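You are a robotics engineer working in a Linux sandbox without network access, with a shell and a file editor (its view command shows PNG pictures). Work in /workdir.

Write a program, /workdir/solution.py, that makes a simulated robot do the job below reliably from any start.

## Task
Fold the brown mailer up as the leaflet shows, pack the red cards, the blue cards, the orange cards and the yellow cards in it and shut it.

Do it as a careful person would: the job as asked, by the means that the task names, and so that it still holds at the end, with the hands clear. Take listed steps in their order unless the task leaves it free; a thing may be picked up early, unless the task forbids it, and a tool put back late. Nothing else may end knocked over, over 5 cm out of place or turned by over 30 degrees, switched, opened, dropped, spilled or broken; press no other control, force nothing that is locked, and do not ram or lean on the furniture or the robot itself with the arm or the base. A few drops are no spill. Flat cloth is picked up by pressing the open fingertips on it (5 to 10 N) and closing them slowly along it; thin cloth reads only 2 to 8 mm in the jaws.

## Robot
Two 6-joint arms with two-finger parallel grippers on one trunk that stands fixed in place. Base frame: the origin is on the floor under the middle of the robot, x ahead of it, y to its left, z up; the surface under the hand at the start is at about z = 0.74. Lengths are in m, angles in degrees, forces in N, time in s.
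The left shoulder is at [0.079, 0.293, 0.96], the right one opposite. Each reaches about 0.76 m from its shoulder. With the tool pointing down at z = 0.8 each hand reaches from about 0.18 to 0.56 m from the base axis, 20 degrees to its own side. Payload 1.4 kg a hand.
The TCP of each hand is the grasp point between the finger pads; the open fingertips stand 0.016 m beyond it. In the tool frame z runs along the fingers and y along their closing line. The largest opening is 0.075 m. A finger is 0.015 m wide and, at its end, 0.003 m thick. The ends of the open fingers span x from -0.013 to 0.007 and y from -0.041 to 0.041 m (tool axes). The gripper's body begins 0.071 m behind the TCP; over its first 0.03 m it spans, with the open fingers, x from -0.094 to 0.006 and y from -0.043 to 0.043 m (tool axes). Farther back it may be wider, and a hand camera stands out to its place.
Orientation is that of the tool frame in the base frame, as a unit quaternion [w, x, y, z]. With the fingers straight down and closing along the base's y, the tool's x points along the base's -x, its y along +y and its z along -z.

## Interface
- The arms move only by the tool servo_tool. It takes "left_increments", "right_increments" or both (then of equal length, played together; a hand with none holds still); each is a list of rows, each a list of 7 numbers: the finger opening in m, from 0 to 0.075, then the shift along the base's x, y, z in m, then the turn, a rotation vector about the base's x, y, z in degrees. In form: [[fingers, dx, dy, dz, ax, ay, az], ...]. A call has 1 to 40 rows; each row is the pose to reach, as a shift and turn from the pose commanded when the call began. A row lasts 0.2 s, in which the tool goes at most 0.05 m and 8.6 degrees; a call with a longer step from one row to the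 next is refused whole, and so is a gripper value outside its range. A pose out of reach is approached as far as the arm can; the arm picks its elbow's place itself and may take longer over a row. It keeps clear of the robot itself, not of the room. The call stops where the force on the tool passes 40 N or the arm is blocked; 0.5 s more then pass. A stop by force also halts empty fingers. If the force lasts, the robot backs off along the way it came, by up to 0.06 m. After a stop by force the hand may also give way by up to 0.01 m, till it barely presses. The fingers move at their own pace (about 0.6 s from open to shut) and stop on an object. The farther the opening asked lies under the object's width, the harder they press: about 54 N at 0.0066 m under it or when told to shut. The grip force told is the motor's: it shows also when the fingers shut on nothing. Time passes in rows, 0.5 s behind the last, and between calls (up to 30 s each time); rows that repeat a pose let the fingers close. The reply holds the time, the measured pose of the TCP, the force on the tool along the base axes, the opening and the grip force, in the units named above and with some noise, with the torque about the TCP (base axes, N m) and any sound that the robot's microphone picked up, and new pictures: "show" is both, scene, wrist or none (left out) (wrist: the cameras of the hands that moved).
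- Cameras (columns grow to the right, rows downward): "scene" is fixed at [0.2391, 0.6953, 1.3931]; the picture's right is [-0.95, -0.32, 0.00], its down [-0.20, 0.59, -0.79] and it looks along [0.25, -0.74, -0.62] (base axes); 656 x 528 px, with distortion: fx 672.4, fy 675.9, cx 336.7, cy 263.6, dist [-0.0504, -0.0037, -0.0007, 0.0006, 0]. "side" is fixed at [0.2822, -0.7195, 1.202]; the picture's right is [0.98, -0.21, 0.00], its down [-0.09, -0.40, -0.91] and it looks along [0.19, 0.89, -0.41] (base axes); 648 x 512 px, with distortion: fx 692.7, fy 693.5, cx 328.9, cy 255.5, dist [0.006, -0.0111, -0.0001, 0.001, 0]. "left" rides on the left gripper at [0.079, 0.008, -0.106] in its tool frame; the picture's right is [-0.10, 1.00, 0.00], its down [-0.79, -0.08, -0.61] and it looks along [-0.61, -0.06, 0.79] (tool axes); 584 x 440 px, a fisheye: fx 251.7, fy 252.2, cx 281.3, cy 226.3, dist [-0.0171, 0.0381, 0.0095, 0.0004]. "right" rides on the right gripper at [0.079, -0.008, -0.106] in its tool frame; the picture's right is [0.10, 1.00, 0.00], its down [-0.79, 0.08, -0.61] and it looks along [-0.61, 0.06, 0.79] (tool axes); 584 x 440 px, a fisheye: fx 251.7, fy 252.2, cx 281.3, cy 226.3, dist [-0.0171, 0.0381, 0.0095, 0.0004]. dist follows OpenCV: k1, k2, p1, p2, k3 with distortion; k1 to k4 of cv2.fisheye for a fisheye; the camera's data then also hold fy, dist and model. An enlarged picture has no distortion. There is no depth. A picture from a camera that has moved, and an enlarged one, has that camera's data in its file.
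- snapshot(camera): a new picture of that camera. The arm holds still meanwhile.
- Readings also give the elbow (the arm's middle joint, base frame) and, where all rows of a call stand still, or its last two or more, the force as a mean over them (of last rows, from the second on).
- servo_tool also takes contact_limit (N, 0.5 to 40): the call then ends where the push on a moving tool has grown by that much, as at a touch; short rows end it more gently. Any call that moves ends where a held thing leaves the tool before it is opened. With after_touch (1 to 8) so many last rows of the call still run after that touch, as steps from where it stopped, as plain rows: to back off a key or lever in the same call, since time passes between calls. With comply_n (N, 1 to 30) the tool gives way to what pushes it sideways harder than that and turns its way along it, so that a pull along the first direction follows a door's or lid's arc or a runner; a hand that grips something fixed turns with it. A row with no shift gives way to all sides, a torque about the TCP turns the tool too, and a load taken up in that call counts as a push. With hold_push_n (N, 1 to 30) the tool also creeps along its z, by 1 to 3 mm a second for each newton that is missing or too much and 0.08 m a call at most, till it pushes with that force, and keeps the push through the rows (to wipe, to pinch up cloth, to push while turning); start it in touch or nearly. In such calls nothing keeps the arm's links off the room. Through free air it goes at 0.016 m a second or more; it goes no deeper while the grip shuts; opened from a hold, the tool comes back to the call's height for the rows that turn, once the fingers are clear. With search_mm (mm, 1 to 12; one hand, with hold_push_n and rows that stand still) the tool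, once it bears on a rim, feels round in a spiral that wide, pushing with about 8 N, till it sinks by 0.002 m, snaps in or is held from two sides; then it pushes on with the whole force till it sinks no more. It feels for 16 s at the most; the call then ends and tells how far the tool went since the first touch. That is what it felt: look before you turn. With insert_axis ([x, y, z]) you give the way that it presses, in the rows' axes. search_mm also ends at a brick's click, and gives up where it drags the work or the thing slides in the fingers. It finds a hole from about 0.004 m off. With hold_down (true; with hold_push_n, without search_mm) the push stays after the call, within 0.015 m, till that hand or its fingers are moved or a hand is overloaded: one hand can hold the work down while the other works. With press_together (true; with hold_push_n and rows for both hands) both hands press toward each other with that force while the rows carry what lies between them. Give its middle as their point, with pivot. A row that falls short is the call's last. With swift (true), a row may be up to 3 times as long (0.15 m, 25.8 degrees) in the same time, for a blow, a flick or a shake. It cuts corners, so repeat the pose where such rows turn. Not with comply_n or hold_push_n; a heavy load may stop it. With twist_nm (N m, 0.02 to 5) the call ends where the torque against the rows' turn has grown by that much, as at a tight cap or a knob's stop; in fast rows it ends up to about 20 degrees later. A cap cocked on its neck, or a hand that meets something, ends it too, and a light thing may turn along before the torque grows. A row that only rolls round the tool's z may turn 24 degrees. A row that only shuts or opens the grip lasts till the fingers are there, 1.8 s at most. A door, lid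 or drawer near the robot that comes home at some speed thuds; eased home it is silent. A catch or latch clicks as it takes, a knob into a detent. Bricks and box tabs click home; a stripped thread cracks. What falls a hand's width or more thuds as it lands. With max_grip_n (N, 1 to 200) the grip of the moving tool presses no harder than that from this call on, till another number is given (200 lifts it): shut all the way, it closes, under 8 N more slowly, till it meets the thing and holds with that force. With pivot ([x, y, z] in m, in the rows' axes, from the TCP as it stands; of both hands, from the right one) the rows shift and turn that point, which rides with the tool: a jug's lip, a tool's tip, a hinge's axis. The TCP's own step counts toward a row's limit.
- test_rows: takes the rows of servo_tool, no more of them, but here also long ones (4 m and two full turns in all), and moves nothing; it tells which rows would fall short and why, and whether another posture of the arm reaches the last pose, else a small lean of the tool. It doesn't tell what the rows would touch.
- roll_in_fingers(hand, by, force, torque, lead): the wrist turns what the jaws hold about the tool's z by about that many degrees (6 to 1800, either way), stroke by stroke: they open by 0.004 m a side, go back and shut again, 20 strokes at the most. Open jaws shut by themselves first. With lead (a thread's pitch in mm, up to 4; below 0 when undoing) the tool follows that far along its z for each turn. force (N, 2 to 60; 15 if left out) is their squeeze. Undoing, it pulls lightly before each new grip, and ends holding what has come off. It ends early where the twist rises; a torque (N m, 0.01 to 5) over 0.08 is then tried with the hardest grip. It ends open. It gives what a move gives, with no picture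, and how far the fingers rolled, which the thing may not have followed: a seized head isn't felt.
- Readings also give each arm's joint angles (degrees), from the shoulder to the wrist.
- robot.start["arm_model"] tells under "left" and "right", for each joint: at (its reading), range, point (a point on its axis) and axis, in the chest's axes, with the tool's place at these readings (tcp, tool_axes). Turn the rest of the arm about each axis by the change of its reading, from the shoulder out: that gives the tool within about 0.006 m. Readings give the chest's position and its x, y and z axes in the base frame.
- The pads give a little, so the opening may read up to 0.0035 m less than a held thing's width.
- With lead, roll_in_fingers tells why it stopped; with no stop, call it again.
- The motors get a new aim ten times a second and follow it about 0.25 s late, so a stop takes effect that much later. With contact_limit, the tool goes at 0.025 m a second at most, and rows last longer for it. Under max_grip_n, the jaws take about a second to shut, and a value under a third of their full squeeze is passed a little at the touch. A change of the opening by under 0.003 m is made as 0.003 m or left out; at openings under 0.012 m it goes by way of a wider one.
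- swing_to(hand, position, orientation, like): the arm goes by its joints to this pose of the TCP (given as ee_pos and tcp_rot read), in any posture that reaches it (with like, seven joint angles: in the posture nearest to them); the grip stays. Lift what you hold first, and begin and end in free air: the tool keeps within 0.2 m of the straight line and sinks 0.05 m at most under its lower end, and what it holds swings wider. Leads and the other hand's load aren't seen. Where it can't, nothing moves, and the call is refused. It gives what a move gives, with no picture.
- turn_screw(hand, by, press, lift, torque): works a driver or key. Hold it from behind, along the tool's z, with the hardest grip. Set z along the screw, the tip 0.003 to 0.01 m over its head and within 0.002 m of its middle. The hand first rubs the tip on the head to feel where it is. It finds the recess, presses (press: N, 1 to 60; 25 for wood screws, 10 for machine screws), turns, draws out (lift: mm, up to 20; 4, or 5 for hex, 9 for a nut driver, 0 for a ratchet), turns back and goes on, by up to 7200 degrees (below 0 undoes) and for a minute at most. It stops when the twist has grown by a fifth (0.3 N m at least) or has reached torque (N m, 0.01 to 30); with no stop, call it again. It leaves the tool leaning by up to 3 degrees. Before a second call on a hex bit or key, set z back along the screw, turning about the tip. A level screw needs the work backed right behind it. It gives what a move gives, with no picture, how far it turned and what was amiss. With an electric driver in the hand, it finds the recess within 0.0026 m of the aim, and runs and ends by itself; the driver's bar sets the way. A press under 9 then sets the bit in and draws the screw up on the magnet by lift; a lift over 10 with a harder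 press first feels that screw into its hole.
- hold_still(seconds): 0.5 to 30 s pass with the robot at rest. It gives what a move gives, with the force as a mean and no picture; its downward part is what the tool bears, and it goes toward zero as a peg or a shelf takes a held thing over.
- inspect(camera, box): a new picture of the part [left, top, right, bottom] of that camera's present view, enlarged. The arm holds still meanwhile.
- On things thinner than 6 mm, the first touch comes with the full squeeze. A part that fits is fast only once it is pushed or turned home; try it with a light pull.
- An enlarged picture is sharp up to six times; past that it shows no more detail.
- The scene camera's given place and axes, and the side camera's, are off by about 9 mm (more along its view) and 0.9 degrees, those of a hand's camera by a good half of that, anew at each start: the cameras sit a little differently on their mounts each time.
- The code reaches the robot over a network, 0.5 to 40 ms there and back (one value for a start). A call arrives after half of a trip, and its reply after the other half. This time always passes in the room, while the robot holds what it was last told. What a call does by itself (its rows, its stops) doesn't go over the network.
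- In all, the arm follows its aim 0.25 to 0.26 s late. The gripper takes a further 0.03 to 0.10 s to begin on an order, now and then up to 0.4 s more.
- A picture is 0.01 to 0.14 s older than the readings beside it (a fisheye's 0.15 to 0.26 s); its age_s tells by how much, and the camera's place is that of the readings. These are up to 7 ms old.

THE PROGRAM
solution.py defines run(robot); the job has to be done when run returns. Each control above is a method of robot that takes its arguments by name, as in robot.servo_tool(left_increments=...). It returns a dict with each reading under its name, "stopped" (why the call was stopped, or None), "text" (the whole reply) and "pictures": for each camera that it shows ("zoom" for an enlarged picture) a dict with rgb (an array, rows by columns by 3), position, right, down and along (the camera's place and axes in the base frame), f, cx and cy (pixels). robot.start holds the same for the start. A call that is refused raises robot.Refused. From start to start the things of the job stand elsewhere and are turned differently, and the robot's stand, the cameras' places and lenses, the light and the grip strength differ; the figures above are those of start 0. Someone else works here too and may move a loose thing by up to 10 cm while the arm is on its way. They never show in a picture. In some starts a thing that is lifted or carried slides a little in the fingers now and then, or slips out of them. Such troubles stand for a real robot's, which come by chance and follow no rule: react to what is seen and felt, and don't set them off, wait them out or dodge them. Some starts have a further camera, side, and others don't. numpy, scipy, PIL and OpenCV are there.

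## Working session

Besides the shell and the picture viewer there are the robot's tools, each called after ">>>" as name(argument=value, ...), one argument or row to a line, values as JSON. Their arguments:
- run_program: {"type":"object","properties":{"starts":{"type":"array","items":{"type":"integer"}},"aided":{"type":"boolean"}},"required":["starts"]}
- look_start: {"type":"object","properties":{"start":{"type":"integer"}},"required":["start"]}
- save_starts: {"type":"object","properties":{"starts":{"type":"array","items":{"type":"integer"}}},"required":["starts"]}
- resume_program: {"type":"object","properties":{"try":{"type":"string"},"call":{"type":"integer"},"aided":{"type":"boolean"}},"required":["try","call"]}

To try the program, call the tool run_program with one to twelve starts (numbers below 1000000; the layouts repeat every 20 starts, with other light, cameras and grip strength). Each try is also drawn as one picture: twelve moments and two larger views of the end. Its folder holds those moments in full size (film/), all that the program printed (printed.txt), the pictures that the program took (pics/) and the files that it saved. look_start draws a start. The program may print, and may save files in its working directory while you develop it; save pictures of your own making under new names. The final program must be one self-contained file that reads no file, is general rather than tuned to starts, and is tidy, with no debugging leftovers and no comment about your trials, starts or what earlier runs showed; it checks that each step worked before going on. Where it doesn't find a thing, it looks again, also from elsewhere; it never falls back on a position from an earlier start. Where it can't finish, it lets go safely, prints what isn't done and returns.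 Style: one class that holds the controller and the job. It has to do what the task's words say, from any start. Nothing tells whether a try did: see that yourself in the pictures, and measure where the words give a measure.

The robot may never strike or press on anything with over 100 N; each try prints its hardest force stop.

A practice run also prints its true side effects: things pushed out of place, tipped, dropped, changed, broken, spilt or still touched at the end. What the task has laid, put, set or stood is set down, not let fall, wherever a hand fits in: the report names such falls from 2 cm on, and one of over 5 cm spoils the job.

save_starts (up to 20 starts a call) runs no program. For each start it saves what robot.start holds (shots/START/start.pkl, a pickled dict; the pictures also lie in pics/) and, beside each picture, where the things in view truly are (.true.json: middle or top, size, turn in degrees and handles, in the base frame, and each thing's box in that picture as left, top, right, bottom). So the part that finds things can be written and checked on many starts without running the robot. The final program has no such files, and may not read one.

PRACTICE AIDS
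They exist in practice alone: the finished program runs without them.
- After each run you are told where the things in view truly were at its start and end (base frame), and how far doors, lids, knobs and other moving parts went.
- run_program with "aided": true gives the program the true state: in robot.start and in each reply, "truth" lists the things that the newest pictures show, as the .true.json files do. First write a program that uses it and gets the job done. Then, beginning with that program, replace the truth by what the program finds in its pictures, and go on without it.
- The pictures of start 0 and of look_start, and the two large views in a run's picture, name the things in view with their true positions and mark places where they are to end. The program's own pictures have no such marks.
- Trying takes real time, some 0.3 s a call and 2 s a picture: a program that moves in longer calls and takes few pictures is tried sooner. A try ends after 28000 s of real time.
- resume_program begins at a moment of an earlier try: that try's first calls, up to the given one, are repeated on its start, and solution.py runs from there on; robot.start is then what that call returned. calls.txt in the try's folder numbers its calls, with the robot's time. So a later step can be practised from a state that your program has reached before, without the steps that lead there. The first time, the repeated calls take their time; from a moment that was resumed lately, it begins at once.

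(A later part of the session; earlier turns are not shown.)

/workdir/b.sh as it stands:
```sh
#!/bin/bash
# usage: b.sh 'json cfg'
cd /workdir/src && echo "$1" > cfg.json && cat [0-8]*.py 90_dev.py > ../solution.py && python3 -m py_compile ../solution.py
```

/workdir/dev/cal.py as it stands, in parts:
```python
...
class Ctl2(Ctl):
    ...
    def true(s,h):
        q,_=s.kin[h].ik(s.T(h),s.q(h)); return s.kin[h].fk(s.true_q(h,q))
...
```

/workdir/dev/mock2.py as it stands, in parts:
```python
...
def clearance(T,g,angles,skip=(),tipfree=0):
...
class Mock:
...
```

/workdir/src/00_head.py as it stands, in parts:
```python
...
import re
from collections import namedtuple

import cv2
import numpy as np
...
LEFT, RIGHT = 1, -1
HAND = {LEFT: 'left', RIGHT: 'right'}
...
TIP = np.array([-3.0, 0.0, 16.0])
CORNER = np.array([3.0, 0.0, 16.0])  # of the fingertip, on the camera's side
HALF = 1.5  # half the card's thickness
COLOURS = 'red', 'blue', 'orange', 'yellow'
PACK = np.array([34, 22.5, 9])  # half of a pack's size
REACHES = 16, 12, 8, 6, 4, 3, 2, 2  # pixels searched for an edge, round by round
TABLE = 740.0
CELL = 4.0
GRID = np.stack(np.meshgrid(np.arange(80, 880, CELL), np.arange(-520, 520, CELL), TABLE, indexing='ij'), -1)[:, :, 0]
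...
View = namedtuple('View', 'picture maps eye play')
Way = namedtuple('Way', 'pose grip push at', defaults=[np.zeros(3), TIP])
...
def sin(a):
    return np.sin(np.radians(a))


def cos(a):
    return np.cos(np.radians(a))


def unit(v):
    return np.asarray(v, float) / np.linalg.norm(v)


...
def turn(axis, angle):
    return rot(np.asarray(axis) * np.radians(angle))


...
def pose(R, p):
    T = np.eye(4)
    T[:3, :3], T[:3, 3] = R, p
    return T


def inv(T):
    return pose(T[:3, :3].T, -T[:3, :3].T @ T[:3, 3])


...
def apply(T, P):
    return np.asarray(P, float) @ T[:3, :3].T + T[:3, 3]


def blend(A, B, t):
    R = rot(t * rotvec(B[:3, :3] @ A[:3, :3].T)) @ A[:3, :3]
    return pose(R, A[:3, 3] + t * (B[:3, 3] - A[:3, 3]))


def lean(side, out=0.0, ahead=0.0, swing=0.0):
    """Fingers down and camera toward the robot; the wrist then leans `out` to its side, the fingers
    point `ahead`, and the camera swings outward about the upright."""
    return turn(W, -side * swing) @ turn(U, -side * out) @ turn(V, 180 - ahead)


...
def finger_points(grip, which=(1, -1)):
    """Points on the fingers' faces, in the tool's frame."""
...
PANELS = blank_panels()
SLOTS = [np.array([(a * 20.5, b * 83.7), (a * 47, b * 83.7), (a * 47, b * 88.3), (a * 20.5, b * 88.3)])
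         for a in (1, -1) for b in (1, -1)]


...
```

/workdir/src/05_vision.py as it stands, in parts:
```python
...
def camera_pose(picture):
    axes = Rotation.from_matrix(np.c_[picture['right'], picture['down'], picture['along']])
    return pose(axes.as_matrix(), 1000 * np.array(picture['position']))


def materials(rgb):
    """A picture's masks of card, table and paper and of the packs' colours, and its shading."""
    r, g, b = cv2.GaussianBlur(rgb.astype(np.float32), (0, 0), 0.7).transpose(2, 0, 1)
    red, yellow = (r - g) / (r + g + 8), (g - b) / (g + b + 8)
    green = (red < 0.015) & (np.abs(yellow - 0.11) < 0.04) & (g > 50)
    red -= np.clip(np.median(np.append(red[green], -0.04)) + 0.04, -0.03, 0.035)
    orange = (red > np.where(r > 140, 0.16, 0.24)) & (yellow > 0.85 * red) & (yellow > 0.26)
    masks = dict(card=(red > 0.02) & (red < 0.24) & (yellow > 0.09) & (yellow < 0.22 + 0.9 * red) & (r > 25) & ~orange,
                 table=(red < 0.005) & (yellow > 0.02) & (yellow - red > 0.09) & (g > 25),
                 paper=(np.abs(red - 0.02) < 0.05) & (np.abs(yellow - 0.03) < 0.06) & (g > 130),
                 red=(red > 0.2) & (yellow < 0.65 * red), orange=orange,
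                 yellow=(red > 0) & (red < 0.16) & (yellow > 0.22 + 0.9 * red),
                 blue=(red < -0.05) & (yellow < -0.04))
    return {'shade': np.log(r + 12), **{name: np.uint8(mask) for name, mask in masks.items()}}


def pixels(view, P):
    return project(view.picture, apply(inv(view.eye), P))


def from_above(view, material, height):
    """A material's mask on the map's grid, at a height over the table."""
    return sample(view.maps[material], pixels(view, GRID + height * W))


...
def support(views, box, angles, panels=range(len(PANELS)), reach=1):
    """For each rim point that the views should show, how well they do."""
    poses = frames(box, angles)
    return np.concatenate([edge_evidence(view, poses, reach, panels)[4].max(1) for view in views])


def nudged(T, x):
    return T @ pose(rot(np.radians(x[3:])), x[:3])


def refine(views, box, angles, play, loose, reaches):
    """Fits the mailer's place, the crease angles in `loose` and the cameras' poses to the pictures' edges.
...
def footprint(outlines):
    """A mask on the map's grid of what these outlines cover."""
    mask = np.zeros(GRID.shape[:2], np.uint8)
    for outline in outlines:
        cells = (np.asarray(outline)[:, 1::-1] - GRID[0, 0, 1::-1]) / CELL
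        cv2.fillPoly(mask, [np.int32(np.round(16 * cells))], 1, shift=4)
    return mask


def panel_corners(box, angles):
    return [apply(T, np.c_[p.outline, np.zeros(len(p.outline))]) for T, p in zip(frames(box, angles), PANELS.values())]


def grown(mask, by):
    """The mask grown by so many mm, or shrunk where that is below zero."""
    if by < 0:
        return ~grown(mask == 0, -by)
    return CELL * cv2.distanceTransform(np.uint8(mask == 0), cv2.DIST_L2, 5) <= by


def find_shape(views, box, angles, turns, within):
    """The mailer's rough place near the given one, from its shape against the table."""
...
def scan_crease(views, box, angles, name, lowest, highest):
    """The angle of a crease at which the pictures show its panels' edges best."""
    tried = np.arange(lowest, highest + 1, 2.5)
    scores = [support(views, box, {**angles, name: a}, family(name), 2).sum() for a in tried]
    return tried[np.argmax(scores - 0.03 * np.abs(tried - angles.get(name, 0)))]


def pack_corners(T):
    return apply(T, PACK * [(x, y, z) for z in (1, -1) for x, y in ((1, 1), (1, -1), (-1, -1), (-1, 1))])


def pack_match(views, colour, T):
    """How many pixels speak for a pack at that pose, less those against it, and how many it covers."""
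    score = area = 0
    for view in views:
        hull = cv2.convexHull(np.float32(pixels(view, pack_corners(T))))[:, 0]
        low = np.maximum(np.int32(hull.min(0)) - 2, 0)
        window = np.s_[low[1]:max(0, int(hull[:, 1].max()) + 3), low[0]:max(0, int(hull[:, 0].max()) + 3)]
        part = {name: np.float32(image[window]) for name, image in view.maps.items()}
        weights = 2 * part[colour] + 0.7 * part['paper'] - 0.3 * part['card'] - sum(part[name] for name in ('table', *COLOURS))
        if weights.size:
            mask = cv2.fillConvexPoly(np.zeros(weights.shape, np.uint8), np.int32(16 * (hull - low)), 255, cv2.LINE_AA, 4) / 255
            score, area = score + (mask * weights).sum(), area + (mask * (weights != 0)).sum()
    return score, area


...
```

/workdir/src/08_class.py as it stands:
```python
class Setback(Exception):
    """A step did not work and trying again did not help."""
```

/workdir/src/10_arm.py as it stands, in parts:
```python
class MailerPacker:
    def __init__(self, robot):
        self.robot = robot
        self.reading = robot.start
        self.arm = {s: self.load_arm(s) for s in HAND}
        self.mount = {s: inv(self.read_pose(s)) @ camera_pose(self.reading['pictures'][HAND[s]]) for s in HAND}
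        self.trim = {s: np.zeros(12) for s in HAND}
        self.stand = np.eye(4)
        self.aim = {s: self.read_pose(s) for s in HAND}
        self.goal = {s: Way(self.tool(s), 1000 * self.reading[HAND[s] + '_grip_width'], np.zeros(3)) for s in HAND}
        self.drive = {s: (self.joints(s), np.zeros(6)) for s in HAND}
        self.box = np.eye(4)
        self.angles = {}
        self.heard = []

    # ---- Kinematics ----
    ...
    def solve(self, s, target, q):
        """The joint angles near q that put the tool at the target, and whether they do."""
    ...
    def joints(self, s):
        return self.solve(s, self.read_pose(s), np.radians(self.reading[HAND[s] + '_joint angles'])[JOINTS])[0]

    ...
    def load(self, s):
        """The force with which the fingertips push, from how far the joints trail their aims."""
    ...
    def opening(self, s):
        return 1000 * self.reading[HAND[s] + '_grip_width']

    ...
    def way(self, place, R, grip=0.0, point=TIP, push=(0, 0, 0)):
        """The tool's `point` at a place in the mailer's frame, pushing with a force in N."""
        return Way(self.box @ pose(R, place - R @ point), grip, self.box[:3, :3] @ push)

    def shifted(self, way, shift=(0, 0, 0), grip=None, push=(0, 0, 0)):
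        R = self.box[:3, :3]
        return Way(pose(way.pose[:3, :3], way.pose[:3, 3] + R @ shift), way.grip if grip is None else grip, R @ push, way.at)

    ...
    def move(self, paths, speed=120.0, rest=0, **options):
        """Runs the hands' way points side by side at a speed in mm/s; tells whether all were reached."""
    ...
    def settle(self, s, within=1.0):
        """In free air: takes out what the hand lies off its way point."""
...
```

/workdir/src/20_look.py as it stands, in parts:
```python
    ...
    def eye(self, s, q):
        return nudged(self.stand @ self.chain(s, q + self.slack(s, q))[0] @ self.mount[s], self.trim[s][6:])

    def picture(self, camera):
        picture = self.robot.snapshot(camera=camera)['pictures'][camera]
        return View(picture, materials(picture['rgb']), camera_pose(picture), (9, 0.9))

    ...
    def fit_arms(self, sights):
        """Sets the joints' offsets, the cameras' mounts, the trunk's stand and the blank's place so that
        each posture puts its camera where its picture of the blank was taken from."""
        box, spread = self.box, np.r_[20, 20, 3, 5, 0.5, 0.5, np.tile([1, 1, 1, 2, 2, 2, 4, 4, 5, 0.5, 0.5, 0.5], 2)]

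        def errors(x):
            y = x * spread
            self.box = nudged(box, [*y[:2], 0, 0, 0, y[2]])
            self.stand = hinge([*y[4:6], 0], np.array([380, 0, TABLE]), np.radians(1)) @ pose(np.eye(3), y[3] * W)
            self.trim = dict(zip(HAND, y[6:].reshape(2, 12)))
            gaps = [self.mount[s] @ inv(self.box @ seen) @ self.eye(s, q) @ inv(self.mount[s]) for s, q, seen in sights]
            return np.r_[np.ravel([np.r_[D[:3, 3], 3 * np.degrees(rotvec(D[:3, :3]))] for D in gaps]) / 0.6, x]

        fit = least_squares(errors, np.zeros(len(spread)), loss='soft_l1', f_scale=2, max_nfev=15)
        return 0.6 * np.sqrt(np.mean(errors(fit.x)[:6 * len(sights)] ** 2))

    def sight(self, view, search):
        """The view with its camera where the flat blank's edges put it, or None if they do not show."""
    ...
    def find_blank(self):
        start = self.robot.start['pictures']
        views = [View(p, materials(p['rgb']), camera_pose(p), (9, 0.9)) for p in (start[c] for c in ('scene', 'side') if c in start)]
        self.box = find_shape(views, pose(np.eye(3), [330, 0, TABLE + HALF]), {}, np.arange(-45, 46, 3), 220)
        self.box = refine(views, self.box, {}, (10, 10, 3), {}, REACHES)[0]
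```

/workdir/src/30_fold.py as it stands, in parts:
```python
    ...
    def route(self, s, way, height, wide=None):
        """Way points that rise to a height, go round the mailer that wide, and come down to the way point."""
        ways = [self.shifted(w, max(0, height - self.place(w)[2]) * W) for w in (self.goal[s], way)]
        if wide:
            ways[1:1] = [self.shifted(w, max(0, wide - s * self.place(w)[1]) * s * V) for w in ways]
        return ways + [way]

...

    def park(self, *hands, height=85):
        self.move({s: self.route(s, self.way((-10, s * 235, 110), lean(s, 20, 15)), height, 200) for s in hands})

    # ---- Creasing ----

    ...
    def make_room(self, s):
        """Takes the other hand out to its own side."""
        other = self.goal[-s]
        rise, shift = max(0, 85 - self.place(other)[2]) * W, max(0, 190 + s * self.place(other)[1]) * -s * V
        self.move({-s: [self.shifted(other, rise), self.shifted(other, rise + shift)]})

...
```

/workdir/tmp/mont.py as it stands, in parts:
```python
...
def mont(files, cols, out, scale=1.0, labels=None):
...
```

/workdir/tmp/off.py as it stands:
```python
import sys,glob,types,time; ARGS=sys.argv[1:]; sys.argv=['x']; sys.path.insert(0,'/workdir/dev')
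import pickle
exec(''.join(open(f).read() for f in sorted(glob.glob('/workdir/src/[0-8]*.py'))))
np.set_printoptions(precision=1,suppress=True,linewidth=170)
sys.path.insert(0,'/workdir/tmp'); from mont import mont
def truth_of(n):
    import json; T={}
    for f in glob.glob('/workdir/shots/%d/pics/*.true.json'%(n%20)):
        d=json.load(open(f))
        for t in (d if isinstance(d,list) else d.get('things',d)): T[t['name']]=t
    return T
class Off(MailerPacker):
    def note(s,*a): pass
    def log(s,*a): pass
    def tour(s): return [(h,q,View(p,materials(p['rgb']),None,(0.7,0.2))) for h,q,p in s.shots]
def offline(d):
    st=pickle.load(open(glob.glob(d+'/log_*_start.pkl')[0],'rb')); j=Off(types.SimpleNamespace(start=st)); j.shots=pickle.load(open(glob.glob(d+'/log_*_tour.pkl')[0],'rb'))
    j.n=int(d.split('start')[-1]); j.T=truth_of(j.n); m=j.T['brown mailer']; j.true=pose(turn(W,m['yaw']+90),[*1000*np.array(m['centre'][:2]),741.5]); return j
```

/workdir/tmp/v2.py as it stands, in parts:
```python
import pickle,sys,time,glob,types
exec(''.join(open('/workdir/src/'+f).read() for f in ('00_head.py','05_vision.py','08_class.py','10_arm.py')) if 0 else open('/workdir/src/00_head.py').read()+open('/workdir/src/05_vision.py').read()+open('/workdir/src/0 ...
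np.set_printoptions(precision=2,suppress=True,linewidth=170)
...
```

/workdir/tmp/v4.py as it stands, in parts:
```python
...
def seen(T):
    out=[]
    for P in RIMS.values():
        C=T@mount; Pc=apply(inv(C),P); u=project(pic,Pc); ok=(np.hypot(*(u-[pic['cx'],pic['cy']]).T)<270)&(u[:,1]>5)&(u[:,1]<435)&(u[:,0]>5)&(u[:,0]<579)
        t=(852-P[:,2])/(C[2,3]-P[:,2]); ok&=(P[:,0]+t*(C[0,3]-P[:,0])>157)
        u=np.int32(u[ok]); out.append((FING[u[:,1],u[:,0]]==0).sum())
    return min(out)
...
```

View /workdir/tmp/m1.png

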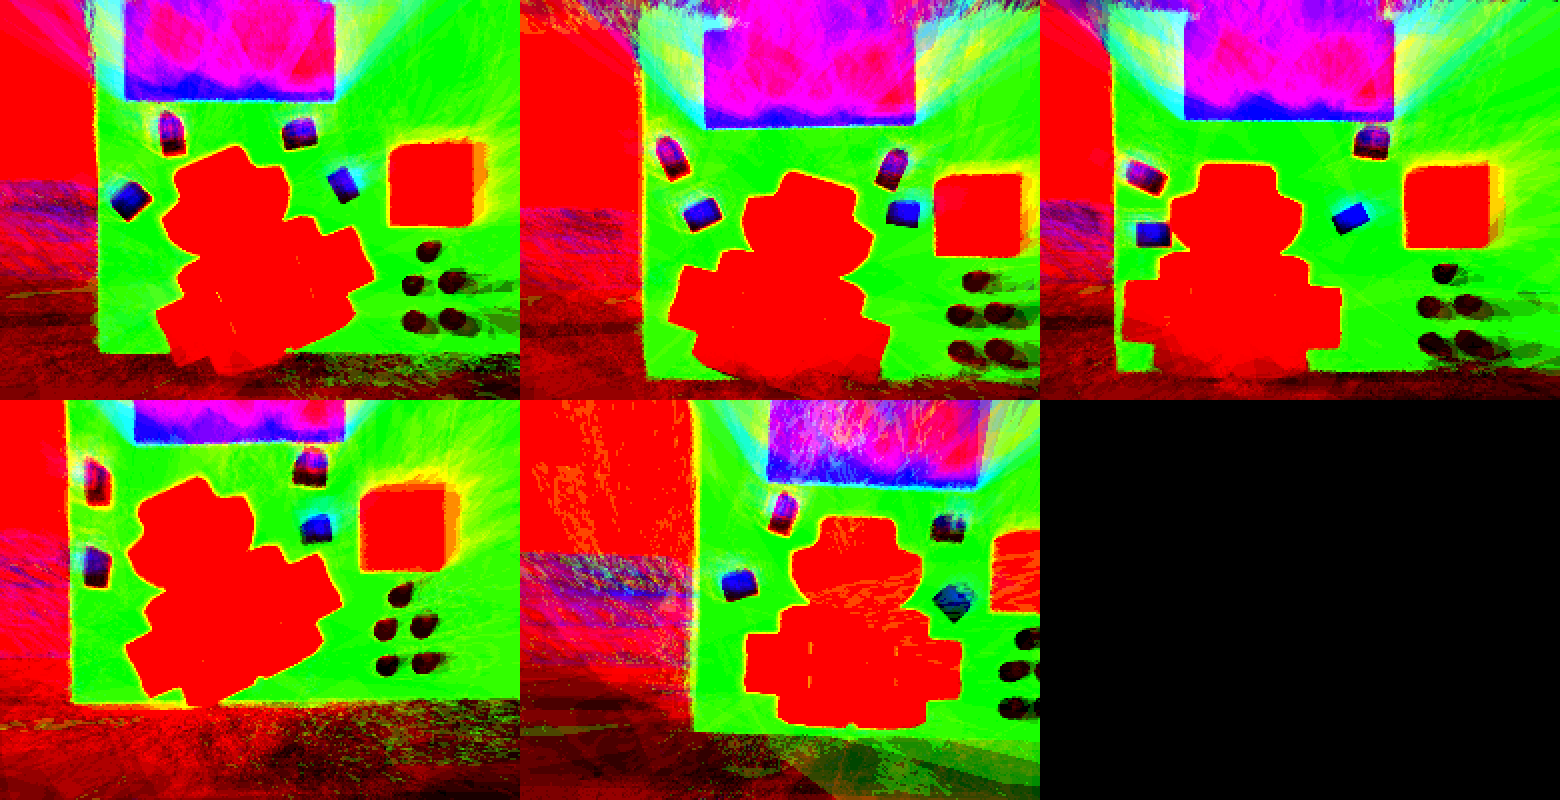

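View /workdir/start0/pics/000_scene.png

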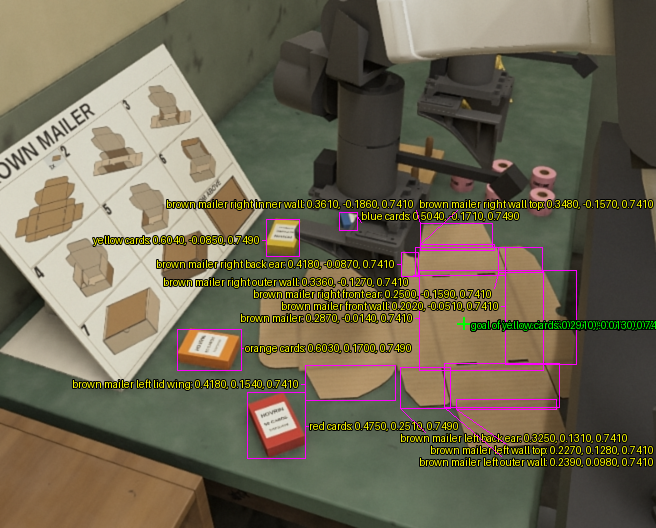

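```bash
cd /workdir && python3 - <<'E'
import json
d=json.load(open('/workdir/shots/3/pics/000_scene.true.json'))
print(d.keys() if isinstance(d,dict) else '')
for t in d.get('things',[]):
    if 'mailer ' not in t['name'] or 'inside' in t['name']: print(t)
print({k:v for k,v in d.items() if k!='things'})
E
```

```text
dict_keys(['time_s', 'things'])
{'name': 'brown mailer', 'centre': [0.303, -0.045, 0.741], 'size': [0.186, 0.128, 0.003], 'yaw': -98.0, 'tilt': 0, 'foot_top_z': [0.74, 0.743], 'box': [271, 248, 365, 321]}
{'name': 'red cards', 'centre': [0.448, 0.149, 0.749], 'size': [0.045, 0.068, 0.018], 'yaw': -9.0, 'tilt': 0, 'foot_top_z': [0.74, 0.758], 'box': [392, 218, 421, 247]}
{'name': 'brown mailer inside', 'top': [0.307, -0.046, 0.743], 'size': [0.142, 0.101], 'yaw': -98.0}
{'name': 'blue cards', 'centre': [0.426, -0.285, 0.749], 'size': [0.045, 0.068, 0.018], 'yaw': -38.0, 'tilt': 0, 'foot_top_z': [0.74, 0.758], 'box': [331, 360, 377, 401]}
{'name': 'orange cards', 'centre': [0.575, 0.106, 0.749], 'size': [0.045, 0.068, 0.018], 'yaw': -124.0, 'tilt': 0, 'foot_top_z': [0.74, 0.758], 'box': [443, 237, 483, 267]}
{'name': 'yellow cards', 'centre': [0.56, -0.302, 0.749], 'size': [0.045, 0.068, 0.018], 'yaw': 21.0, 'tilt': 0, 'foot_top_z': [0.74, 0.758], 'box': [413, 381, 449, 422]}
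{'name': 'pink ticket roll', 'centre': [0.238, -0.483, 0.755], 'size': [0.04, 0.04, 0.03], 'yaw': -65.0, 'tilt': 0, 'foot_top_z': [0.74, 0.77], 'box': [195, 435, 223, 468]}
{'name': 'pink ticket roll', 'centre': [0.31, -0.482, 0.755], 'size': [0.04, 0.04, 0.03], 'yaw': -15.0, 'tilt': 0, 'foot_top_z': [0.74, 0.77], 'box': [238, 444, 267, 477]}
{'name': 'pink ticket roll', 'centre': [0.234, -0.41, 0.755], 'size': [0.04, 0.04, 0.03], 'yaw': -90.0, 'tilt': 0, 'foot_top_z': [0.74, 0.77], 'box': [209, 399, 236, 430]}
{'name': 'pink ticket roll', 'centre': [0.306, -0.408, 0.755], 'size': [0.04, 0.04, 0.03], 'yaw': -40.0, 'tilt': 0, 'foot_top_z': [0.74, 0.77], 'box': [252, 406, 279, 437]}
{'name': 'pink ticket roll', 'centre': [0.372, -0.438, 0.755], 'size': [0.04, 0.04, 0.03], 'yaw': 10.0, 'tilt': 0, 'foot_top_z': [0.74, 0.77], 'box': [286, 428, 312, 461]}
{'name': 'peg stand', 'centre': [0.497, -0.44, 0.767], 'size': [0.16, 0.15, 0.054], 'yaw': -90.0, 'tilt': 0, 'foot_top_z': [0.74, 0.794], 'box': [317, 409, 434, 523]}
{'time_s': 0.0}
```

```bash
cd /workdir && cat > tmp/w4.py <<'E'
exec(open('/workdir/tmp/off.py').read())
keep=pickle.load(open('/workdir/tmp/w1.pkl','rb')); tiles=[]
for d in sorted(glob.glob('/workdir/runs/072*')):
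    j=offline(d); box,trim,stand,eyes=keep[j.n]; views=[v._replace(eye=e) for (_,_,v),e in zip(j.tour(),eyes)]
    T=np.array([from_above(v,'table',0) for v in views]); S=np.exp(np.array([from_above(v,'shade',0) for v in views]))-12
    plat=(GRID[...,0]<110)&(T>0); tab=(GRID[...,0]>300)&(T>0)
    print(j.n,'platform',plat.sum(),np.percentile(S[plat],[50,90,99]) if plat.any() else '','table',np.percentile(S[tab],[1,10,50]))
    g=((T>0)&(S>60)).sum(0); im=np.uint8(np.stack([255*(g>=1),255*(g>=2),255*(g>=3)],-1))[::-1,::-1]; tiles.append(cv2.resize(im,None,fx=1.5,fy=1.5,interpolation=0))
mont(tiles,3,'/workdir/tmp/m1.png')
E
python3 tmp/w4.py
```

```text
0 platform 189 [100.5 103.5 105.4] table [57.6 78.5 96.2]
1 platform 101 [90.6 94.5 96.9] table [56.9 78.4 96.4]
15 platform 1 [29.5 29.5 29.5] table [54.9 77.5 93.9]
17 platform 26 [88.8 98.3 99. ] table [ 67.6  89.5 104.1]
18 platform 1014 [84.8 89.  92.1] table [31.3 75.4 99.3]
```

View /workdir/tmp/m1.png

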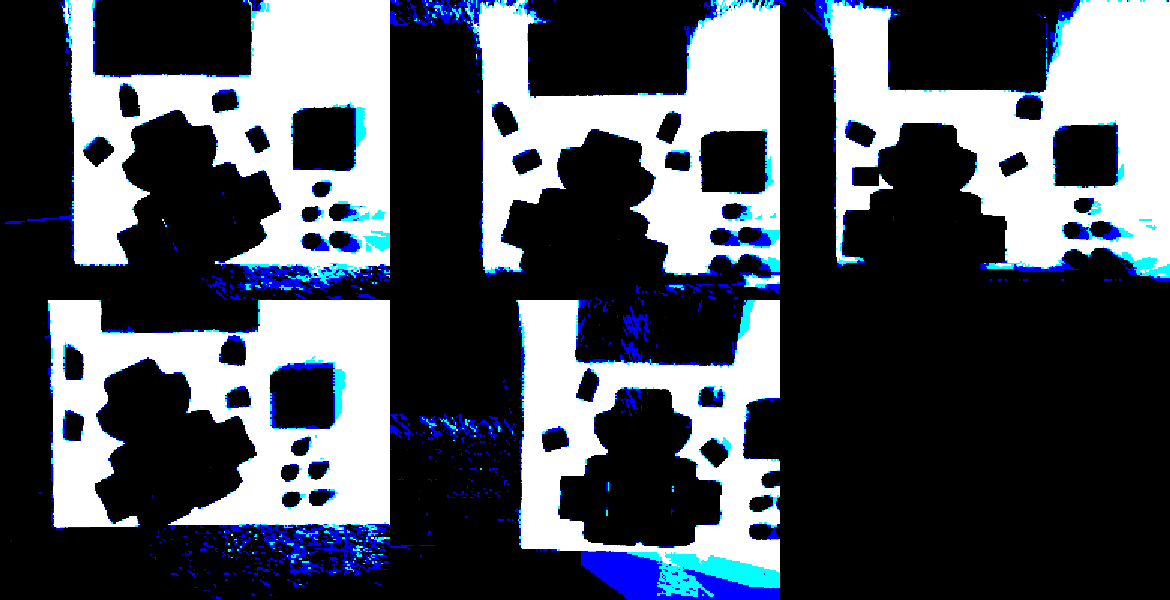

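```bash
cd /workdir && python3 - <<'E'
p='src/05_vision.py'; s=open(p).read()
s=s.replace('''    """A mask on the map's grid of what these outlines cover."""''','''    """A mask on the map's grid of what the hulls of these sets of points cover."""''')
s=s.replace('''        cv2.fillPoly(mask, [np.int32(np.round(16 * cells))], 1, shift=4)
''','''        cv2.fillConvexPoly(mask, cv2.convexHull(np.int32(np.round(16 * cells))), 1, shift=4)
''')
s=s.replace("(yellow - red > 0.09)","(yellow - red > 0.1)")
s=s[:s.index("def pack_match")]+'''def pack_pixels(views, colour, T):
    """Of the pixels that a pack at that pose covers: how many have its colour, its label's, and a wrong one."""
    counts = np.zeros(3)
    for view in views:
        hull = cv2.convexHull(np.float32(pixels(view, pack_corners(T))))[:, 0]
        low = np.maximum(np.int32(hull.min(0)) - 2, 0)
        window = np.s_[low[1]:max(0, int(hull[:, 1].max()) + 3), low[0]:max(0, int(hull[:, 0].max()) + 3)]
        part = {name: image[window] for name, image in view.maps.items()}
        wrong = 0.3 * part['card'] + sum(part[name] for name in ('table', *COLOURS) if name != colour)
        if wrong.size:
            mask = cv2.fillConvexPoly(np.zeros(wrong.shape, np.uint8), np.int32(16 * (hull - low)), 255, cv2.LINE_AA, 4) / 255
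            counts += [(mask * image).sum() for image in (part[colour], part['paper'], wrong)]
    return counts


def find_pack(views, colour, where):
    """The pose of the pack of that colour that lies flat within a mask of the map, or None."""
    tint, label = (sum(from_above(view, name, 18) for view in views) for name in (colour, 'paper'))
    likely = where * np.minimum(cv2.GaussianBlur(tint, (0, 0), 4), cv2.GaussianBlur(label, (0, 0), 2.5))
    spot = GRID[np.unravel_index(likely.argmax(), likely.shape)] + PACK[2] * W

    def at(x):
        return pose(turn(W, 2 * x[2]), spot + [x[0], x[1], 0])

    fits = [minimize(lambda x: pack_pixels(views, colour, at(x)) @ (-1, -0.7, 1), start, method='Nelder-Mead',
                     options=dict(initial_simplex=start + np.r_[np.zeros((1, 3)), 7 * np.eye(3)], xatol=0.2, fatol=2))
            for start in np.outer([0, 30, 60], W)]
    T = at(min(fits, key=lambda fit: fit.fun).x)
    tint, label, wrong = pack_pixels(views, colour, T)
    return T if tint > max(100, wrong, 0.4 * label) and label > 0.1 * tint else None


def on_map(image, P):
    cells = np.clip(np.round((P[..., :2] - GRID[0, 0, :2]) / CELL).astype(int), 0, np.array(image.shape) - 1)
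    return image[cells[..., 0], cells[..., 1]]


'''
open(p,'w').write(s)

p='src/20_look.py'; s=open(p).read()
s=s.replace("np.r_[20, 20, 3, 5, 0.5, 0.5,","np.r_[12, 12, 1.2, 5, 0.5, 1,")
s=s.replace('''        self.box = refine(views, self.box, {}, (10, 10, 3), {}, REACHES)[0]
''','''        self.box = refine(views, self.box, {}, (10, 10, 3), {}, REACHES)[0]

    def survey(self, views):
        """Maps the table, the packs, and how high the other things stand; chooses where to work."""
        scene = self.picture('scene')
        self.scene = (self.sight(scene, True) or scene).eye
        green, paper = (sum(from_above(view, name, 0) for view in views) for name in ('table', 'paper'))
        green = grown(grown(green >= 3, -8), 8)
        self.table, edge = footprint([GRID[green]]) > 0, GRID[green][:, 0].min()
        self.find_packs(views)
        loose = grown(footprint(panel_corners(self.box, {}) + [pack_corners(T) for T in self.packs.values()]), 12)
        other = grown(grown(~green & ~loose & (GRID[..., 0] > edge + 20), -8), 8)
        leaflet = other & (paper >= 2) & (GRID[..., 0] > 550)
        self.ground = np.maximum(60 * other, 1.9 * CELL * np.cumsum(leaflet, 0))
        middle = np.clip(self.box[1, 3], -55, 70)
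        self.near, self.far = (pose(np.eye(3), [x, middle, TABLE + HALF]) for x in (np.clip(edge + 40, 275, 320), 395))

    def find_packs(self, views, colours=COLOURS):
        """Tells whether all were seen."""
        found = {colour: find_pack(views, colour, self.table) for colour in colours}
        self.packs.update({colour: T for colour, T in found.items() if T is not None})
        return all(T is not None for T in found.values())

    def match(self, views, box, creases):
        """The mailer's place and crease angles near the expected ones, and how well the views bear them out."""
        angles = dict(self.angles)
        box, _, views = refine(views, box, angles, (8, 8, 3), {}, REACHES[1:6])
        for name in creases:
            expected = angles.get(name, 0)
            angles[name] = scan_crease(views, box, angles, name, expected - 45, expected + 45)
        box, angles, views = refine(views, box, angles, (3, 3, 1), dict.fromkeys(angles, 3.0), REACHES[3:])
        return box, angles, np.mean(support(views, box, angles) > 0.2)

    def look(self, *creases, hands=HAND):
        """Finds the mailer and the packs anew, and measures the creases named."""
        for ahead in (0, 80):
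            self.park(*hands, ahead=ahead)
            views = [self.view(s) for s in hands] + [self.picture('scene')._replace(eye=self.scene, play=(1, 0.1))]
            self.log('look', ([(v.picture, v.eye, v.play) for v in views], self.box, dict(self.angles), creases))
            box, angles, share = self.match(views, self.box, creases)
            if share < 0.4:
                moved = find_shape(views, self.box, self.angles, np.arange(-30, 31, 3), 130)
                box, angles, share = max((box, angles, share), self.match(views, moved, creases), key=lambda fit: fit[2])
            self.share = share
            if share > 0.25:
                self.box, self.angles = box, angles
                self.find_packs(views)
                return
        raise Setback('the mailer is not to be seen')
''')
open(p,'w').write(s)

p='src/10_arm.py'; s=open(p).read()
s=s.replace("""        self.heard = []
""","""        self.packs = {}
        self.heard = []
""",1)
open(p,'w').write(s)
E
cat > tmp/w5.py <<'E'
exec(open('/workdir/tmp/off.py').read())
keep=pickle.load(open('/workdir/tmp/w1.pkl','rb')); tiles=[]; maps={}
for d in sorted(glob.glob('/workdir/runs/072*')):
    j=offline(d); j.box,j.trim,j.stand,eyes=keep[j.n]; views=[v._replace(eye=e) for (_,_,v),e in zip(j.tour(),eyes)]; p=j.robot.start['pictures']['scene']
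    j.picture=lambda c: View(p,materials(p['rgb']),camera_pose(p),(9,.9)); j.survey(views); G=j.box@inv(j.true); row=''
    for c,P in j.packs.items():
        t=j.T[c+' cards']; T=G@pose(turn(W,t['yaw']+90),1000*np.array(t['centre'])); k=pack_pixels(views,c,P); row+=' %s %s'%((P-T)[:2,3],(100*k/k.sum()).astype(int))
    print(j.n,j.near[:2,3],row,'scene',(j.scene-camera_pose(p))[:3,3])
    im=np.uint8(np.stack([np.minimum(j.ground,255),100*j.table,255*footprint(panel_corners(j.box,{})+[pack_corners(T) for T in j.packs.values()])],-1))[::-1,::-1]; tiles.append(cv2.resize(im,None,fx=1.5,fy=1.5,interpolation=0))
mont(tiles,3,'/workdir/tmp/m1.png')
E
python3 tmp/w5.py
```

```text
0 [275. -13.]  [-0.3 -0.4] [68 28  3] [-0.   0.4] [59 34  5] [ 1.4 -0.7] [56 29 13] [-0.5 -0.1] [65 25  9] scene [  6.3 -10.  -13.5]
1 [275.   -0.1]  [ 1.3 -1.7] [64 31  4] [-1.4 -1.8] [59 35  4] [ 2.9 -1.8] [59 25 14] [-0.7 -1.9] [66 24  9] scene [-10.7  -6.6   8.6]
15 [275.  70.]  [-0.5 -0.3] [64 32  3] [-0.   1.4] [59 37  2] [-0.7 -0.5] [59 27 13] [0.9 1. ] [68 21 10] scene [17.3 -3.2  7.7]
17 [300.   49.9]  [-0.2  0.6] [66 25  8] [1.4 2.1] [59 32  8] [0.5 2.4] [51 21 26] [1.7 1.6] [69 18 11] scene [15.   0.2 -4.2]
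18 [275. -55.]  [ 2.2 -1.4] [64 31  4] [-1.9  0.6] [62 31  6] [ 2.6 -2. ] [49 33 16] [-1.7 -1.4] [62 18 19] scene [ -2.6 -11.9  10.5]
```

View /workdir/tmp/m1.png

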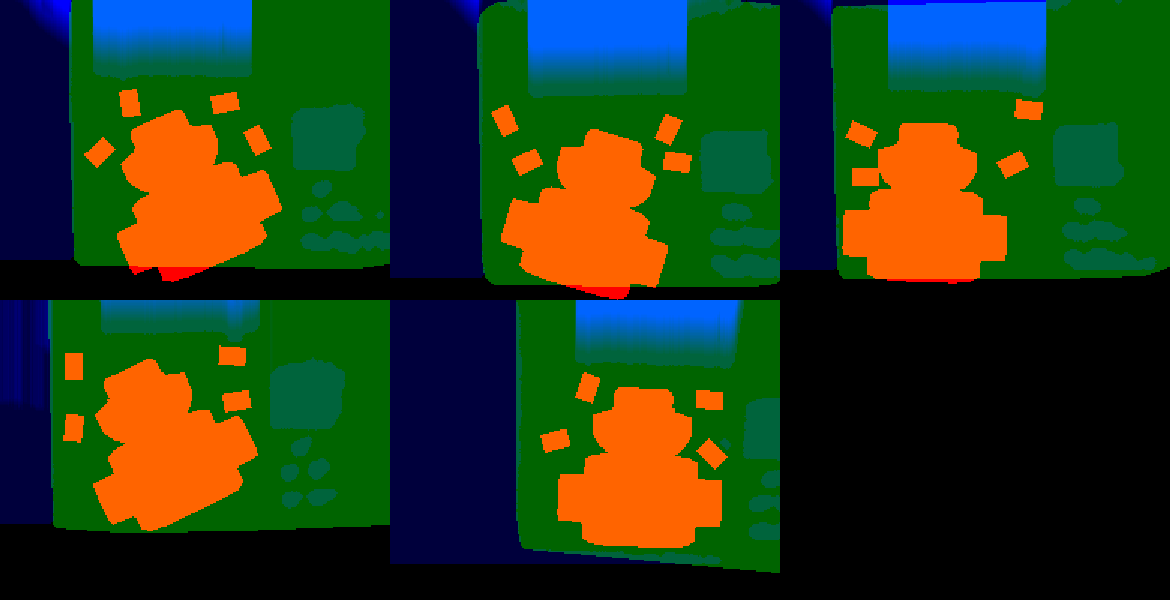

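```bash
cd /workdir && cp -r src tmp/src_old && python3 - <<'E'
p='src/00_head.py'; s=open(p).read()
s=s.replace("""HALF = 1.5""","""# Balls that hold the gripper's body and its camera: x, y, z in the tool's frame, and the radius.
BULK = np.array([(90, 0, -118, 18), (45, 0, -125, 8), (-44, 0, -105, 28), (-44, 0, -135, 28), (-88, 0, -66, 10),
                 (-3, 38, -85, 10), (-3, -38, -85, 10), (-78, 35, -88, 10), (-78, -35, -88, 10)], float)
JOINT_MARGIN = np.radians([6, 6, 20, 6, 6, 6])
HALF = 1.5""")
s=s.replace("""SLOTS = [np.array([(a * 20.5, b * 83.7), (a * 47, b * 83.7), (a * 47, b * 88.3), (a * 20.5, b * 88.3)])
         for a in (1, -1) for b in (1, -1)]
""","""BUILT = {**dict.fromkeys(list(PANELS)[1:], 90.0), 'lid': -72.0}
""")
open(p,'w').write(s)
p='src/05_vision.py'; s=open(p).read()
s=s.replace("""    likely = where * np.minimum(cv2.GaussianBlur(tint, (0, 0), 4), cv2.GaussianBlur(label, (0, 0), 2.5))
""","""    tint, label = cv2.GaussianBlur(tint, (0, 0), 4), cv2.GaussianBlur(label, (0, 0), 2.5)
    likely = where * (tint + np.minimum(tint, label))
""")
s=s.replace("    return T if tint > max(100, wrong, 0.4 * label) and label > 0.1 * tint else None","    return T if tint > max(100, 1.2 * wrong, 0.4 * label) else None")
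open(p,'w').write(s)
p='src/20_look.py'; s=open(p).read()
s=s.replace("""        green = grown(grown(green >= 3, -8), 8)
        self.table, edge = footprint([GRID[green]]) > 0, GRID[green][:, 0].min()
""","""        top = GRID[grown(grown(green >= 4, -8), 8)]
        self.table, edge = footprint([top]) > 0, top[:, 0].min()
""").replace("grown(grown(~green & ~loose","grown(grown((green < 2) & ~loose")
open(p,'w').write(s)
E
cat > src/25_pack.py <<'E'
    # ---- Packs ----

    def obstacles(self, but, box=None, angles=None):
        """Maps of how high things stand within reach of a finger and of the hand's bulk, without one pack."""
        things = panel_corners(self.box if box is None else box, angles or self.angles)
        things += [pack_corners(T) for colour, T in self.packs.items() if colour != but]
        heights = np.max([self.ground] + [footprint([P]) * (P[:, 2].max() - TABLE) for P in things], 0)
        return [TABLE + cv2.dilate(heights, cv2.getStructuringElement(cv2.MORPH_ELLIPSE, (n, n))) for n in (3, 13)]

    def passable(self, s, ways, obstacles):
        """Whether the arm can go through the way points with its hand clear of things."""
        poses = [blend(a.pose, b.pose, t) for a, b in zip([self.goal[s]] + ways, ways) for t in (1 / 3, 2 / 3, 1)]
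        fingers = finger_points(ways[-1].grip)[::3]
        for T in poses[::-1]:
            F, B = apply(T, fingers), apply(T, BULK[:, :3])
            if (F[:, 2] < on_map(obstacles[0], F)).any() or (B[:, 2] - BULK[:, 3] < on_map(obstacles[1], B) + 5).any():
                return False
        q, (low, high) = self.joints(s), self.arm[s]['range'].T
        for T in poses:
            q, reached = self.solve(s, T, q)
            if not reached or (np.minimum(q - low, high - q) < JOINT_MARGIN).any():
                return False
        return True

    def grasp(self, s, T, tilt, grip=59.0):
        """The way point with the fingers astride a pack, leaning along it."""
        R = T[:3, :3] @ lean(s, 0, tilt)
        return Way(pose(R, apply(T, 3 * W) - R @ (TIP - 6 * W)), grip, np.zeros(3))

    def grasps(self, T, tilts, obstacles):
        """The hands, the pack's poses (it is the same after half a turn) and the tilts that would do."""
        own = LEFT if T[1, 3] > self.far[1, 3] else RIGHT
        for s in (own, -own):
            for tilt in tilts:
                for held in sorted((T, nudged(T, 180 * np.r_[0, 0, 0, W])), key=lambda T: -T[0, 0] + s * T[1, 0]):
                    if self.passable(s, self.route(s, self.grasp(s, held, tilt), 150), obstacles):
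                        yield s, held, tilt

    def busy(self):
        """Where the blank and the hands need the table while the mailer is folded."""
        x, y = self.near[:2, 3]
        zones = [[(a, y + b) for a in span for b in (-v, v)] for span, v in (((200, 470), 230), ((355, 425), 265), ((200, x + 330), 160))]
        sweep = [P for t in np.linspace(0, 1, 5) for P in panel_corners(blend(self.box, self.near, t), {})]
        return (footprint(zones) > 0) | grown(footprint(sweep), 8)

    def packable(self, colour, T):
        return any(self.grasps(T, PACKING_TILTS, self.obstacles(colour, self.far, BUILT)))

    def spots(self, colour, T, taken):
        """Poses for a pack on the free table, the handiest first."""
        others = footprint([pack_corners(P) for name, P in self.packs.items() if name != colour])
        free = grown(self.table, -10) & ~grown(self.ground > 0, 14) & ~grown(others, 22) & ~grown(taken, 8)
        outline = apply(pose(np.eye(3), np.zeros(3)), PACK * [(x, y, 0) for x in np.linspace(-1, 1, 7) for y in (-1, 0, 1)])
        places, found = GRID[::2, ::2][free[::2, ::2]] + PACK[2] * W, []
        for angle in range(-90, 91, 15):
            R = turn(W, angle) @ T[:3, :3]
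            fit = places[on_map(free, places[:, None] + outline @ R.T).all(1)]
            cost = np.linalg.norm(fit - T[:3, 3], axis=1) + 0.3 * abs(angle) + np.maximum(0, fit[:, 0] - 560) + 30 * abs(R[1, 0])
            found += [(c, pose(R, p)) for c, p in zip(cost, fit)]
        return [P for _, P in sorted(found, key=lambda spot: spot[0])]

    def pick(self, colour, s, held, tilt):
        """Tells whether the pack was still there and is now in the fingers."""
        self.make_room(s)
        self.move({s: self.route(s, self.shifted(self.grasp(s, held, tilt), 55 * W), 150)}, speed=160, rest=1)
        if not self.find_packs([self.view(s)], [colour]):
            return False
        T = self.packs[colour]
        T = T if T[:3, 0] @ held[:3, 0] > 0 else nudged(T, 180 * np.r_[0, 0, 0, W])
        self.note('pick', colour, s, tilt, (T - held)[:2, 3])
        if np.linalg.norm(apply(T, 30 * U) - apply(held, 30 * U)) > 12:
            return False
        self.move({s: self.shifted(self.grasp(s, T, tilt), 18 * W)}, speed=80, rest=1)
        self.settle(s)
        self.move({s: self.grasp(s, T, tilt)}, speed=50, rest=1)
        self.move({s: self.grasp(s, T, tilt, 0)}, speed=400, rest=6, max_grip_n=12)
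        self.move({s: self.shifted(self.goal[s], 26 * W)}, speed=60)
        return self.holds_pack(s)

    def holds_pack(self, s):
        self.note('opening', self.opening(s))
        return 38 < self.opening(s) < 52

    def set_down(self, s, ways):
        """Carries a pack through the way points and lets go at the last, or as it stands if it has left the fingers."""
        self.move({s: ways[:-1]}, speed=100, rest=1)
        if self.holds_pack(s):
            self.settle(s)
            self.move({s: [ways[-1], self.shifted(ways[-1], push=-1.5 * W)]}, speed=40, rest=1)
            self.let_go(s)

    def let_go(self, s, grip=53):
        free = self.shifted(self.goal[s], grip=grip)
        self.move({s: free}, speed=400, rest=3, max_grip_n=200)
        self.move({s: free._replace(pose=free.pose @ pose(np.eye(3), -70 * W))}, speed=70)

    def shift_pack(self, colour, taken):
        """Puts a pack where it is off the taken part of the table and can be picked up later. Tells whether there was a way."""
        obstacles = self.obstacles(colour)
        for s, held, tilt in islice(self.grasps(self.packs[colour], (22, 30, 10, 37, 0, -12, -24), obstacles), 4):
            reach = self.route(s, self.grasp(s, held, tilt), 150)
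            for spot in self.spots(colour, held, taken)[:1200:8]:
                down = self.grasp(s, spot, tilt)
                carry = [self.shifted(way, 26 * W) for way in (reach[-1], down)] + [down]
                if self.passable(s, reach + carry, obstacles) and self.packable(colour, spot):
                    self.note('shift', colour, held[:2, 3], spot[:2, 3])
                    if self.pick(colour, s, held, tilt):
                        self.set_down(s, [self.shifted(down, rise * W, 0) for rise in (26, 8, 0)])
                        self.packs[colour] = spot
                    return True
        return False

    def drag_pack(self, colour):
        """Draws a pack that no hand can grasp into the open with a fingertip. Tells whether there was a way."""
        T, obstacles = self.packs[colour], self.obstacles(colour)
        s = LEFT if T[1, 3] > self.far[1, 3] else RIGHT
        goals = [T @ pose(np.eye(3), far * turn(W, a)[0]) for far in (30, 55, 80, 110) for a in range(0, 360, 20)]
        for goal in sorted(goals, key=lambda P: np.linalg.norm(P[:2, 3] - (430, self.far[1, 3] + s * 200))):
            track = footprint([np.r_[pack_corners(T), pack_corners(goal)]]) > grown(footprint([pack_corners(T)]), 8)
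            if (obstacles[0][track] > TABLE).any() or not self.table[track].all():
                continue
            for out, ahead, swing in ((0, 25, 0), (0, 42, 0), (0, 25, 70), (-35, 20, 90), (-50, 20, 90)):
                R = lean(s, out, ahead, swing)
                on, there = (Way(pose(R, apply(P, PACK[2] * W) - R @ TIP), 0, np.zeros(3)) for P in (T, goal))
                reach = self.route(s, self.shifted(on, 10 * W), 150)
                if self.passable(s, reach + [on, there], obstacles):
                    self.note('drag', colour, T[:2, 3], goal[:2, 3], out, ahead, swing)
                    pull = 3 * unit((goal - T)[:3, 3]) - 6 * W
                    self.make_room(s)
                    self.move({s: reach}, speed=160)
                    self.move({s: [on, on._replace(push=-6 * W), on._replace(push=pull), there._replace(push=pull), there, there, self.shifted(there, 30 * W)]}, speed=50)
                    return True
        return False

    def clear_table(self):
        """Moves the packs that lie in the way of the folding, or where the mailer would bar them."""
        for _ in range(12):
            busy = self.busy()
            crowding = [colour for colour, T in sorted(self.packs.items(), key=lambda pack: -pack[1][0, 3])
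                        if (busy & footprint([pack_corners(T)])).any() or not self.packable(colour, T)]
            if not (any(self.shift_pack(colour, busy) for colour in crowding) or any(map(self.drag_pack, crowding))):
                self.note('left crowding', crowding)
                return
            self.look()

    def in_box(self, colour):
        return (np.abs(apply(inv(self.box), self.packs[colour][:3, 3])[:2]) < (60, 80)).all()

    def pack(self, colour):
        """Lays a pack in its quarter of the box. The hand leans away from the nearer wall to keep its fingers off it."""
        u, roll = (33, -17) if COLOURS.index(colour) < 2 else (-24, 9)
        side = (LEFT, RIGHT)[COLOURS.index(colour) % 2]
        for s, held, tilt in self.grasps(self.packs[colour], PACKING_TILTS, self.obstacles(colour)):
            def at(u, v, rise, roll=roll):
                T = pose(turn(V, roll) @ turn(W, -s * 90), [u, v, HALF + PACK[2] * cos(roll) + PACK[1] * sin(abs(roll)) + rise])
                return self.grasp(s, self.box @ T, tilt, 0)

            if self.pick(colour, s, held, tilt):
                v = side * 41
                self.set_down(s, [at(0, s * 215, 26, 0), at(0, s * 170, 66, 0), at(u, v, 66), at(u, v, 24), at(u, v, 0)])
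                self.packs[colour] = self.box @ pose(turn(W, 90), [u, v, PACK[2]])
            return True
        return False

E
python3 - <<'E'
p='/workdir/src/00_head.py'; s=open(p).read()
s=s.replace("from collections import namedtuple\n","from collections import namedtuple\nfrom itertools import islice\n")
s=s.replace("REACHES =","PACKING_TILTS = 22, 28, 16  # of the hand, that keep it clear of the box's side walls\nREACHES =")
open(p,'w').write(s)
p='/workdir/src/30_fold.py'; s=open(p).read()
a=s.index("    def park("); b=s.index("    # ---- Creasing")
s=s[:a]+'''    def park(self, *hands, ahead=0):
        """Takes hands up beside the mailer, where their cameras see all of it."""
        x, y = np.clip(self.box[:2, 3], (300, -60), (400, 70))
        ways = {}
        for s in hands:
            R = lean(s, 0, 25, 50 + ahead / 2)
            ways[s] = self.route(s, Way(pose(R, [x - 20 + ahead, y + s * 165, TABLE + 150] - R @ TIP), 75, np.zeros(3)), 150)
        self.move(ways, speed=160, rest=1)

'''+s[b:]
open(p,'w').write(s)
E
grep -n "locate\|park" src/30_fold.py
```

```text
24:    def park(self, *hands, ahead=0):
105:            self.locate('slipped')
110:        self.locate('pinched')
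118:        self.park(s)
122:        self.locate('pinched')
157:        self.locate('pinched')
306:        self.park(LEFT, RIGHT)
399:        self.locate()
402:            self.locate()
404:        self.locate()
408:        self.locate()
411:            self.locate()
416:            self.locate()
421:            self.park(LEFT, RIGHT)
424:        self.locate()
```

```bash
cd /workdir && ./b.sh '{"steps":[]}' && cat > tmp/w6.py <<'E'
import sys; sys.argv=['x']; sys.path.insert(0,'/workdir/dev')
from mock2 import *
m=Mock(load(14)); j=m.k; j.box=pose(np.eye(3),[395,0,741.5]); A={**BUILT,'back':89,'front':89}
for u,roll in ((33,-17),(33,-14),(31,-14),(35,-20),(-24,9),(-24,6),(-22,6),(-26,12)):
  row=''
  for tilt in (16,22,28):
    s=1; T=pose(turn(V,roll)@turn(W,-s*90),[u,41,HALF+9*cos(roll)+22.5*sin(abs(roll))]); w=j.grasp(s,j.box@T,tilt,53); X=inv(j.box)@w.pose
    d=clearance(X,53,A); F=apply(X,finger_points(53)); low=F[F[:,2]<21.5]; C=pack_corners(T)
    row+=' | %.1f %s low u %.0f..%.0f w %.1f'%(d[0],d[1][0],low[:,0].min(),low[:,0].max(),F[:,2].min())
  print(u,roll,row,'pack bottom u %.1f..%.1f'%(C[4:,0].min(),C[4:,0].max()))
E
python3 tmp/w6.py
```

```text
33 -17  | 0.8 back low u -2..62 w 3.8 | 0.7 back low u -2..62 w 3.4 | 0.6 back low u -3..62 w 3.1 pack bottom u 14.1..57.1
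33 -14  | 0.6 back low u -2..62 w 4.2 | 0.3 back low u -2..62 w 3.8 | -0.2 back low u -2..62 w 3.5 pack bottom u 13.3..57.0
31 -14  | 2.6 back low u -4..60 w 4.2 | 2.3 back low u -4..60 w 3.8 | 1.2 back low u -4..60 w 3.5 pack bottom u 11.3..55.0
35 -20  | -0.9 back low u -1..12 w 3.4 | -1.1 back low u -1..12 w 3.0 | -1.2 back low u -2..12 w 2.7 pack bottom u 16.9..59.2
-24 9  | 4.8 front low u -54..10 w 4.9 | 4.2 front low u -54..10 w 4.4 | 3.8 front low u -54..10 w 4.1 pack bottom u -47.6..-3.2
-24 6  | 2.2 front low u -54..9 w 5.2 | 1.9 front low u -54..9 w 4.8 | 1.4 front low u -54..9 w 4.5 pack bottom u -47.3..-2.6
-22 6  | 4.2 front low u -52..11 w 5.2 | 3.9 front low u -52..11 w 4.8 | 2.2 front low u -52..11 w 4.5 pack bottom u -45.3..-0.6
-26 12  | 6.3 front low u -55..8 w 4.5 | 5.2 front low u -55..9 w 4.1 | 4.1 front low u -55..9 w 3.7 pack bottom u -49.9..-5.9
```

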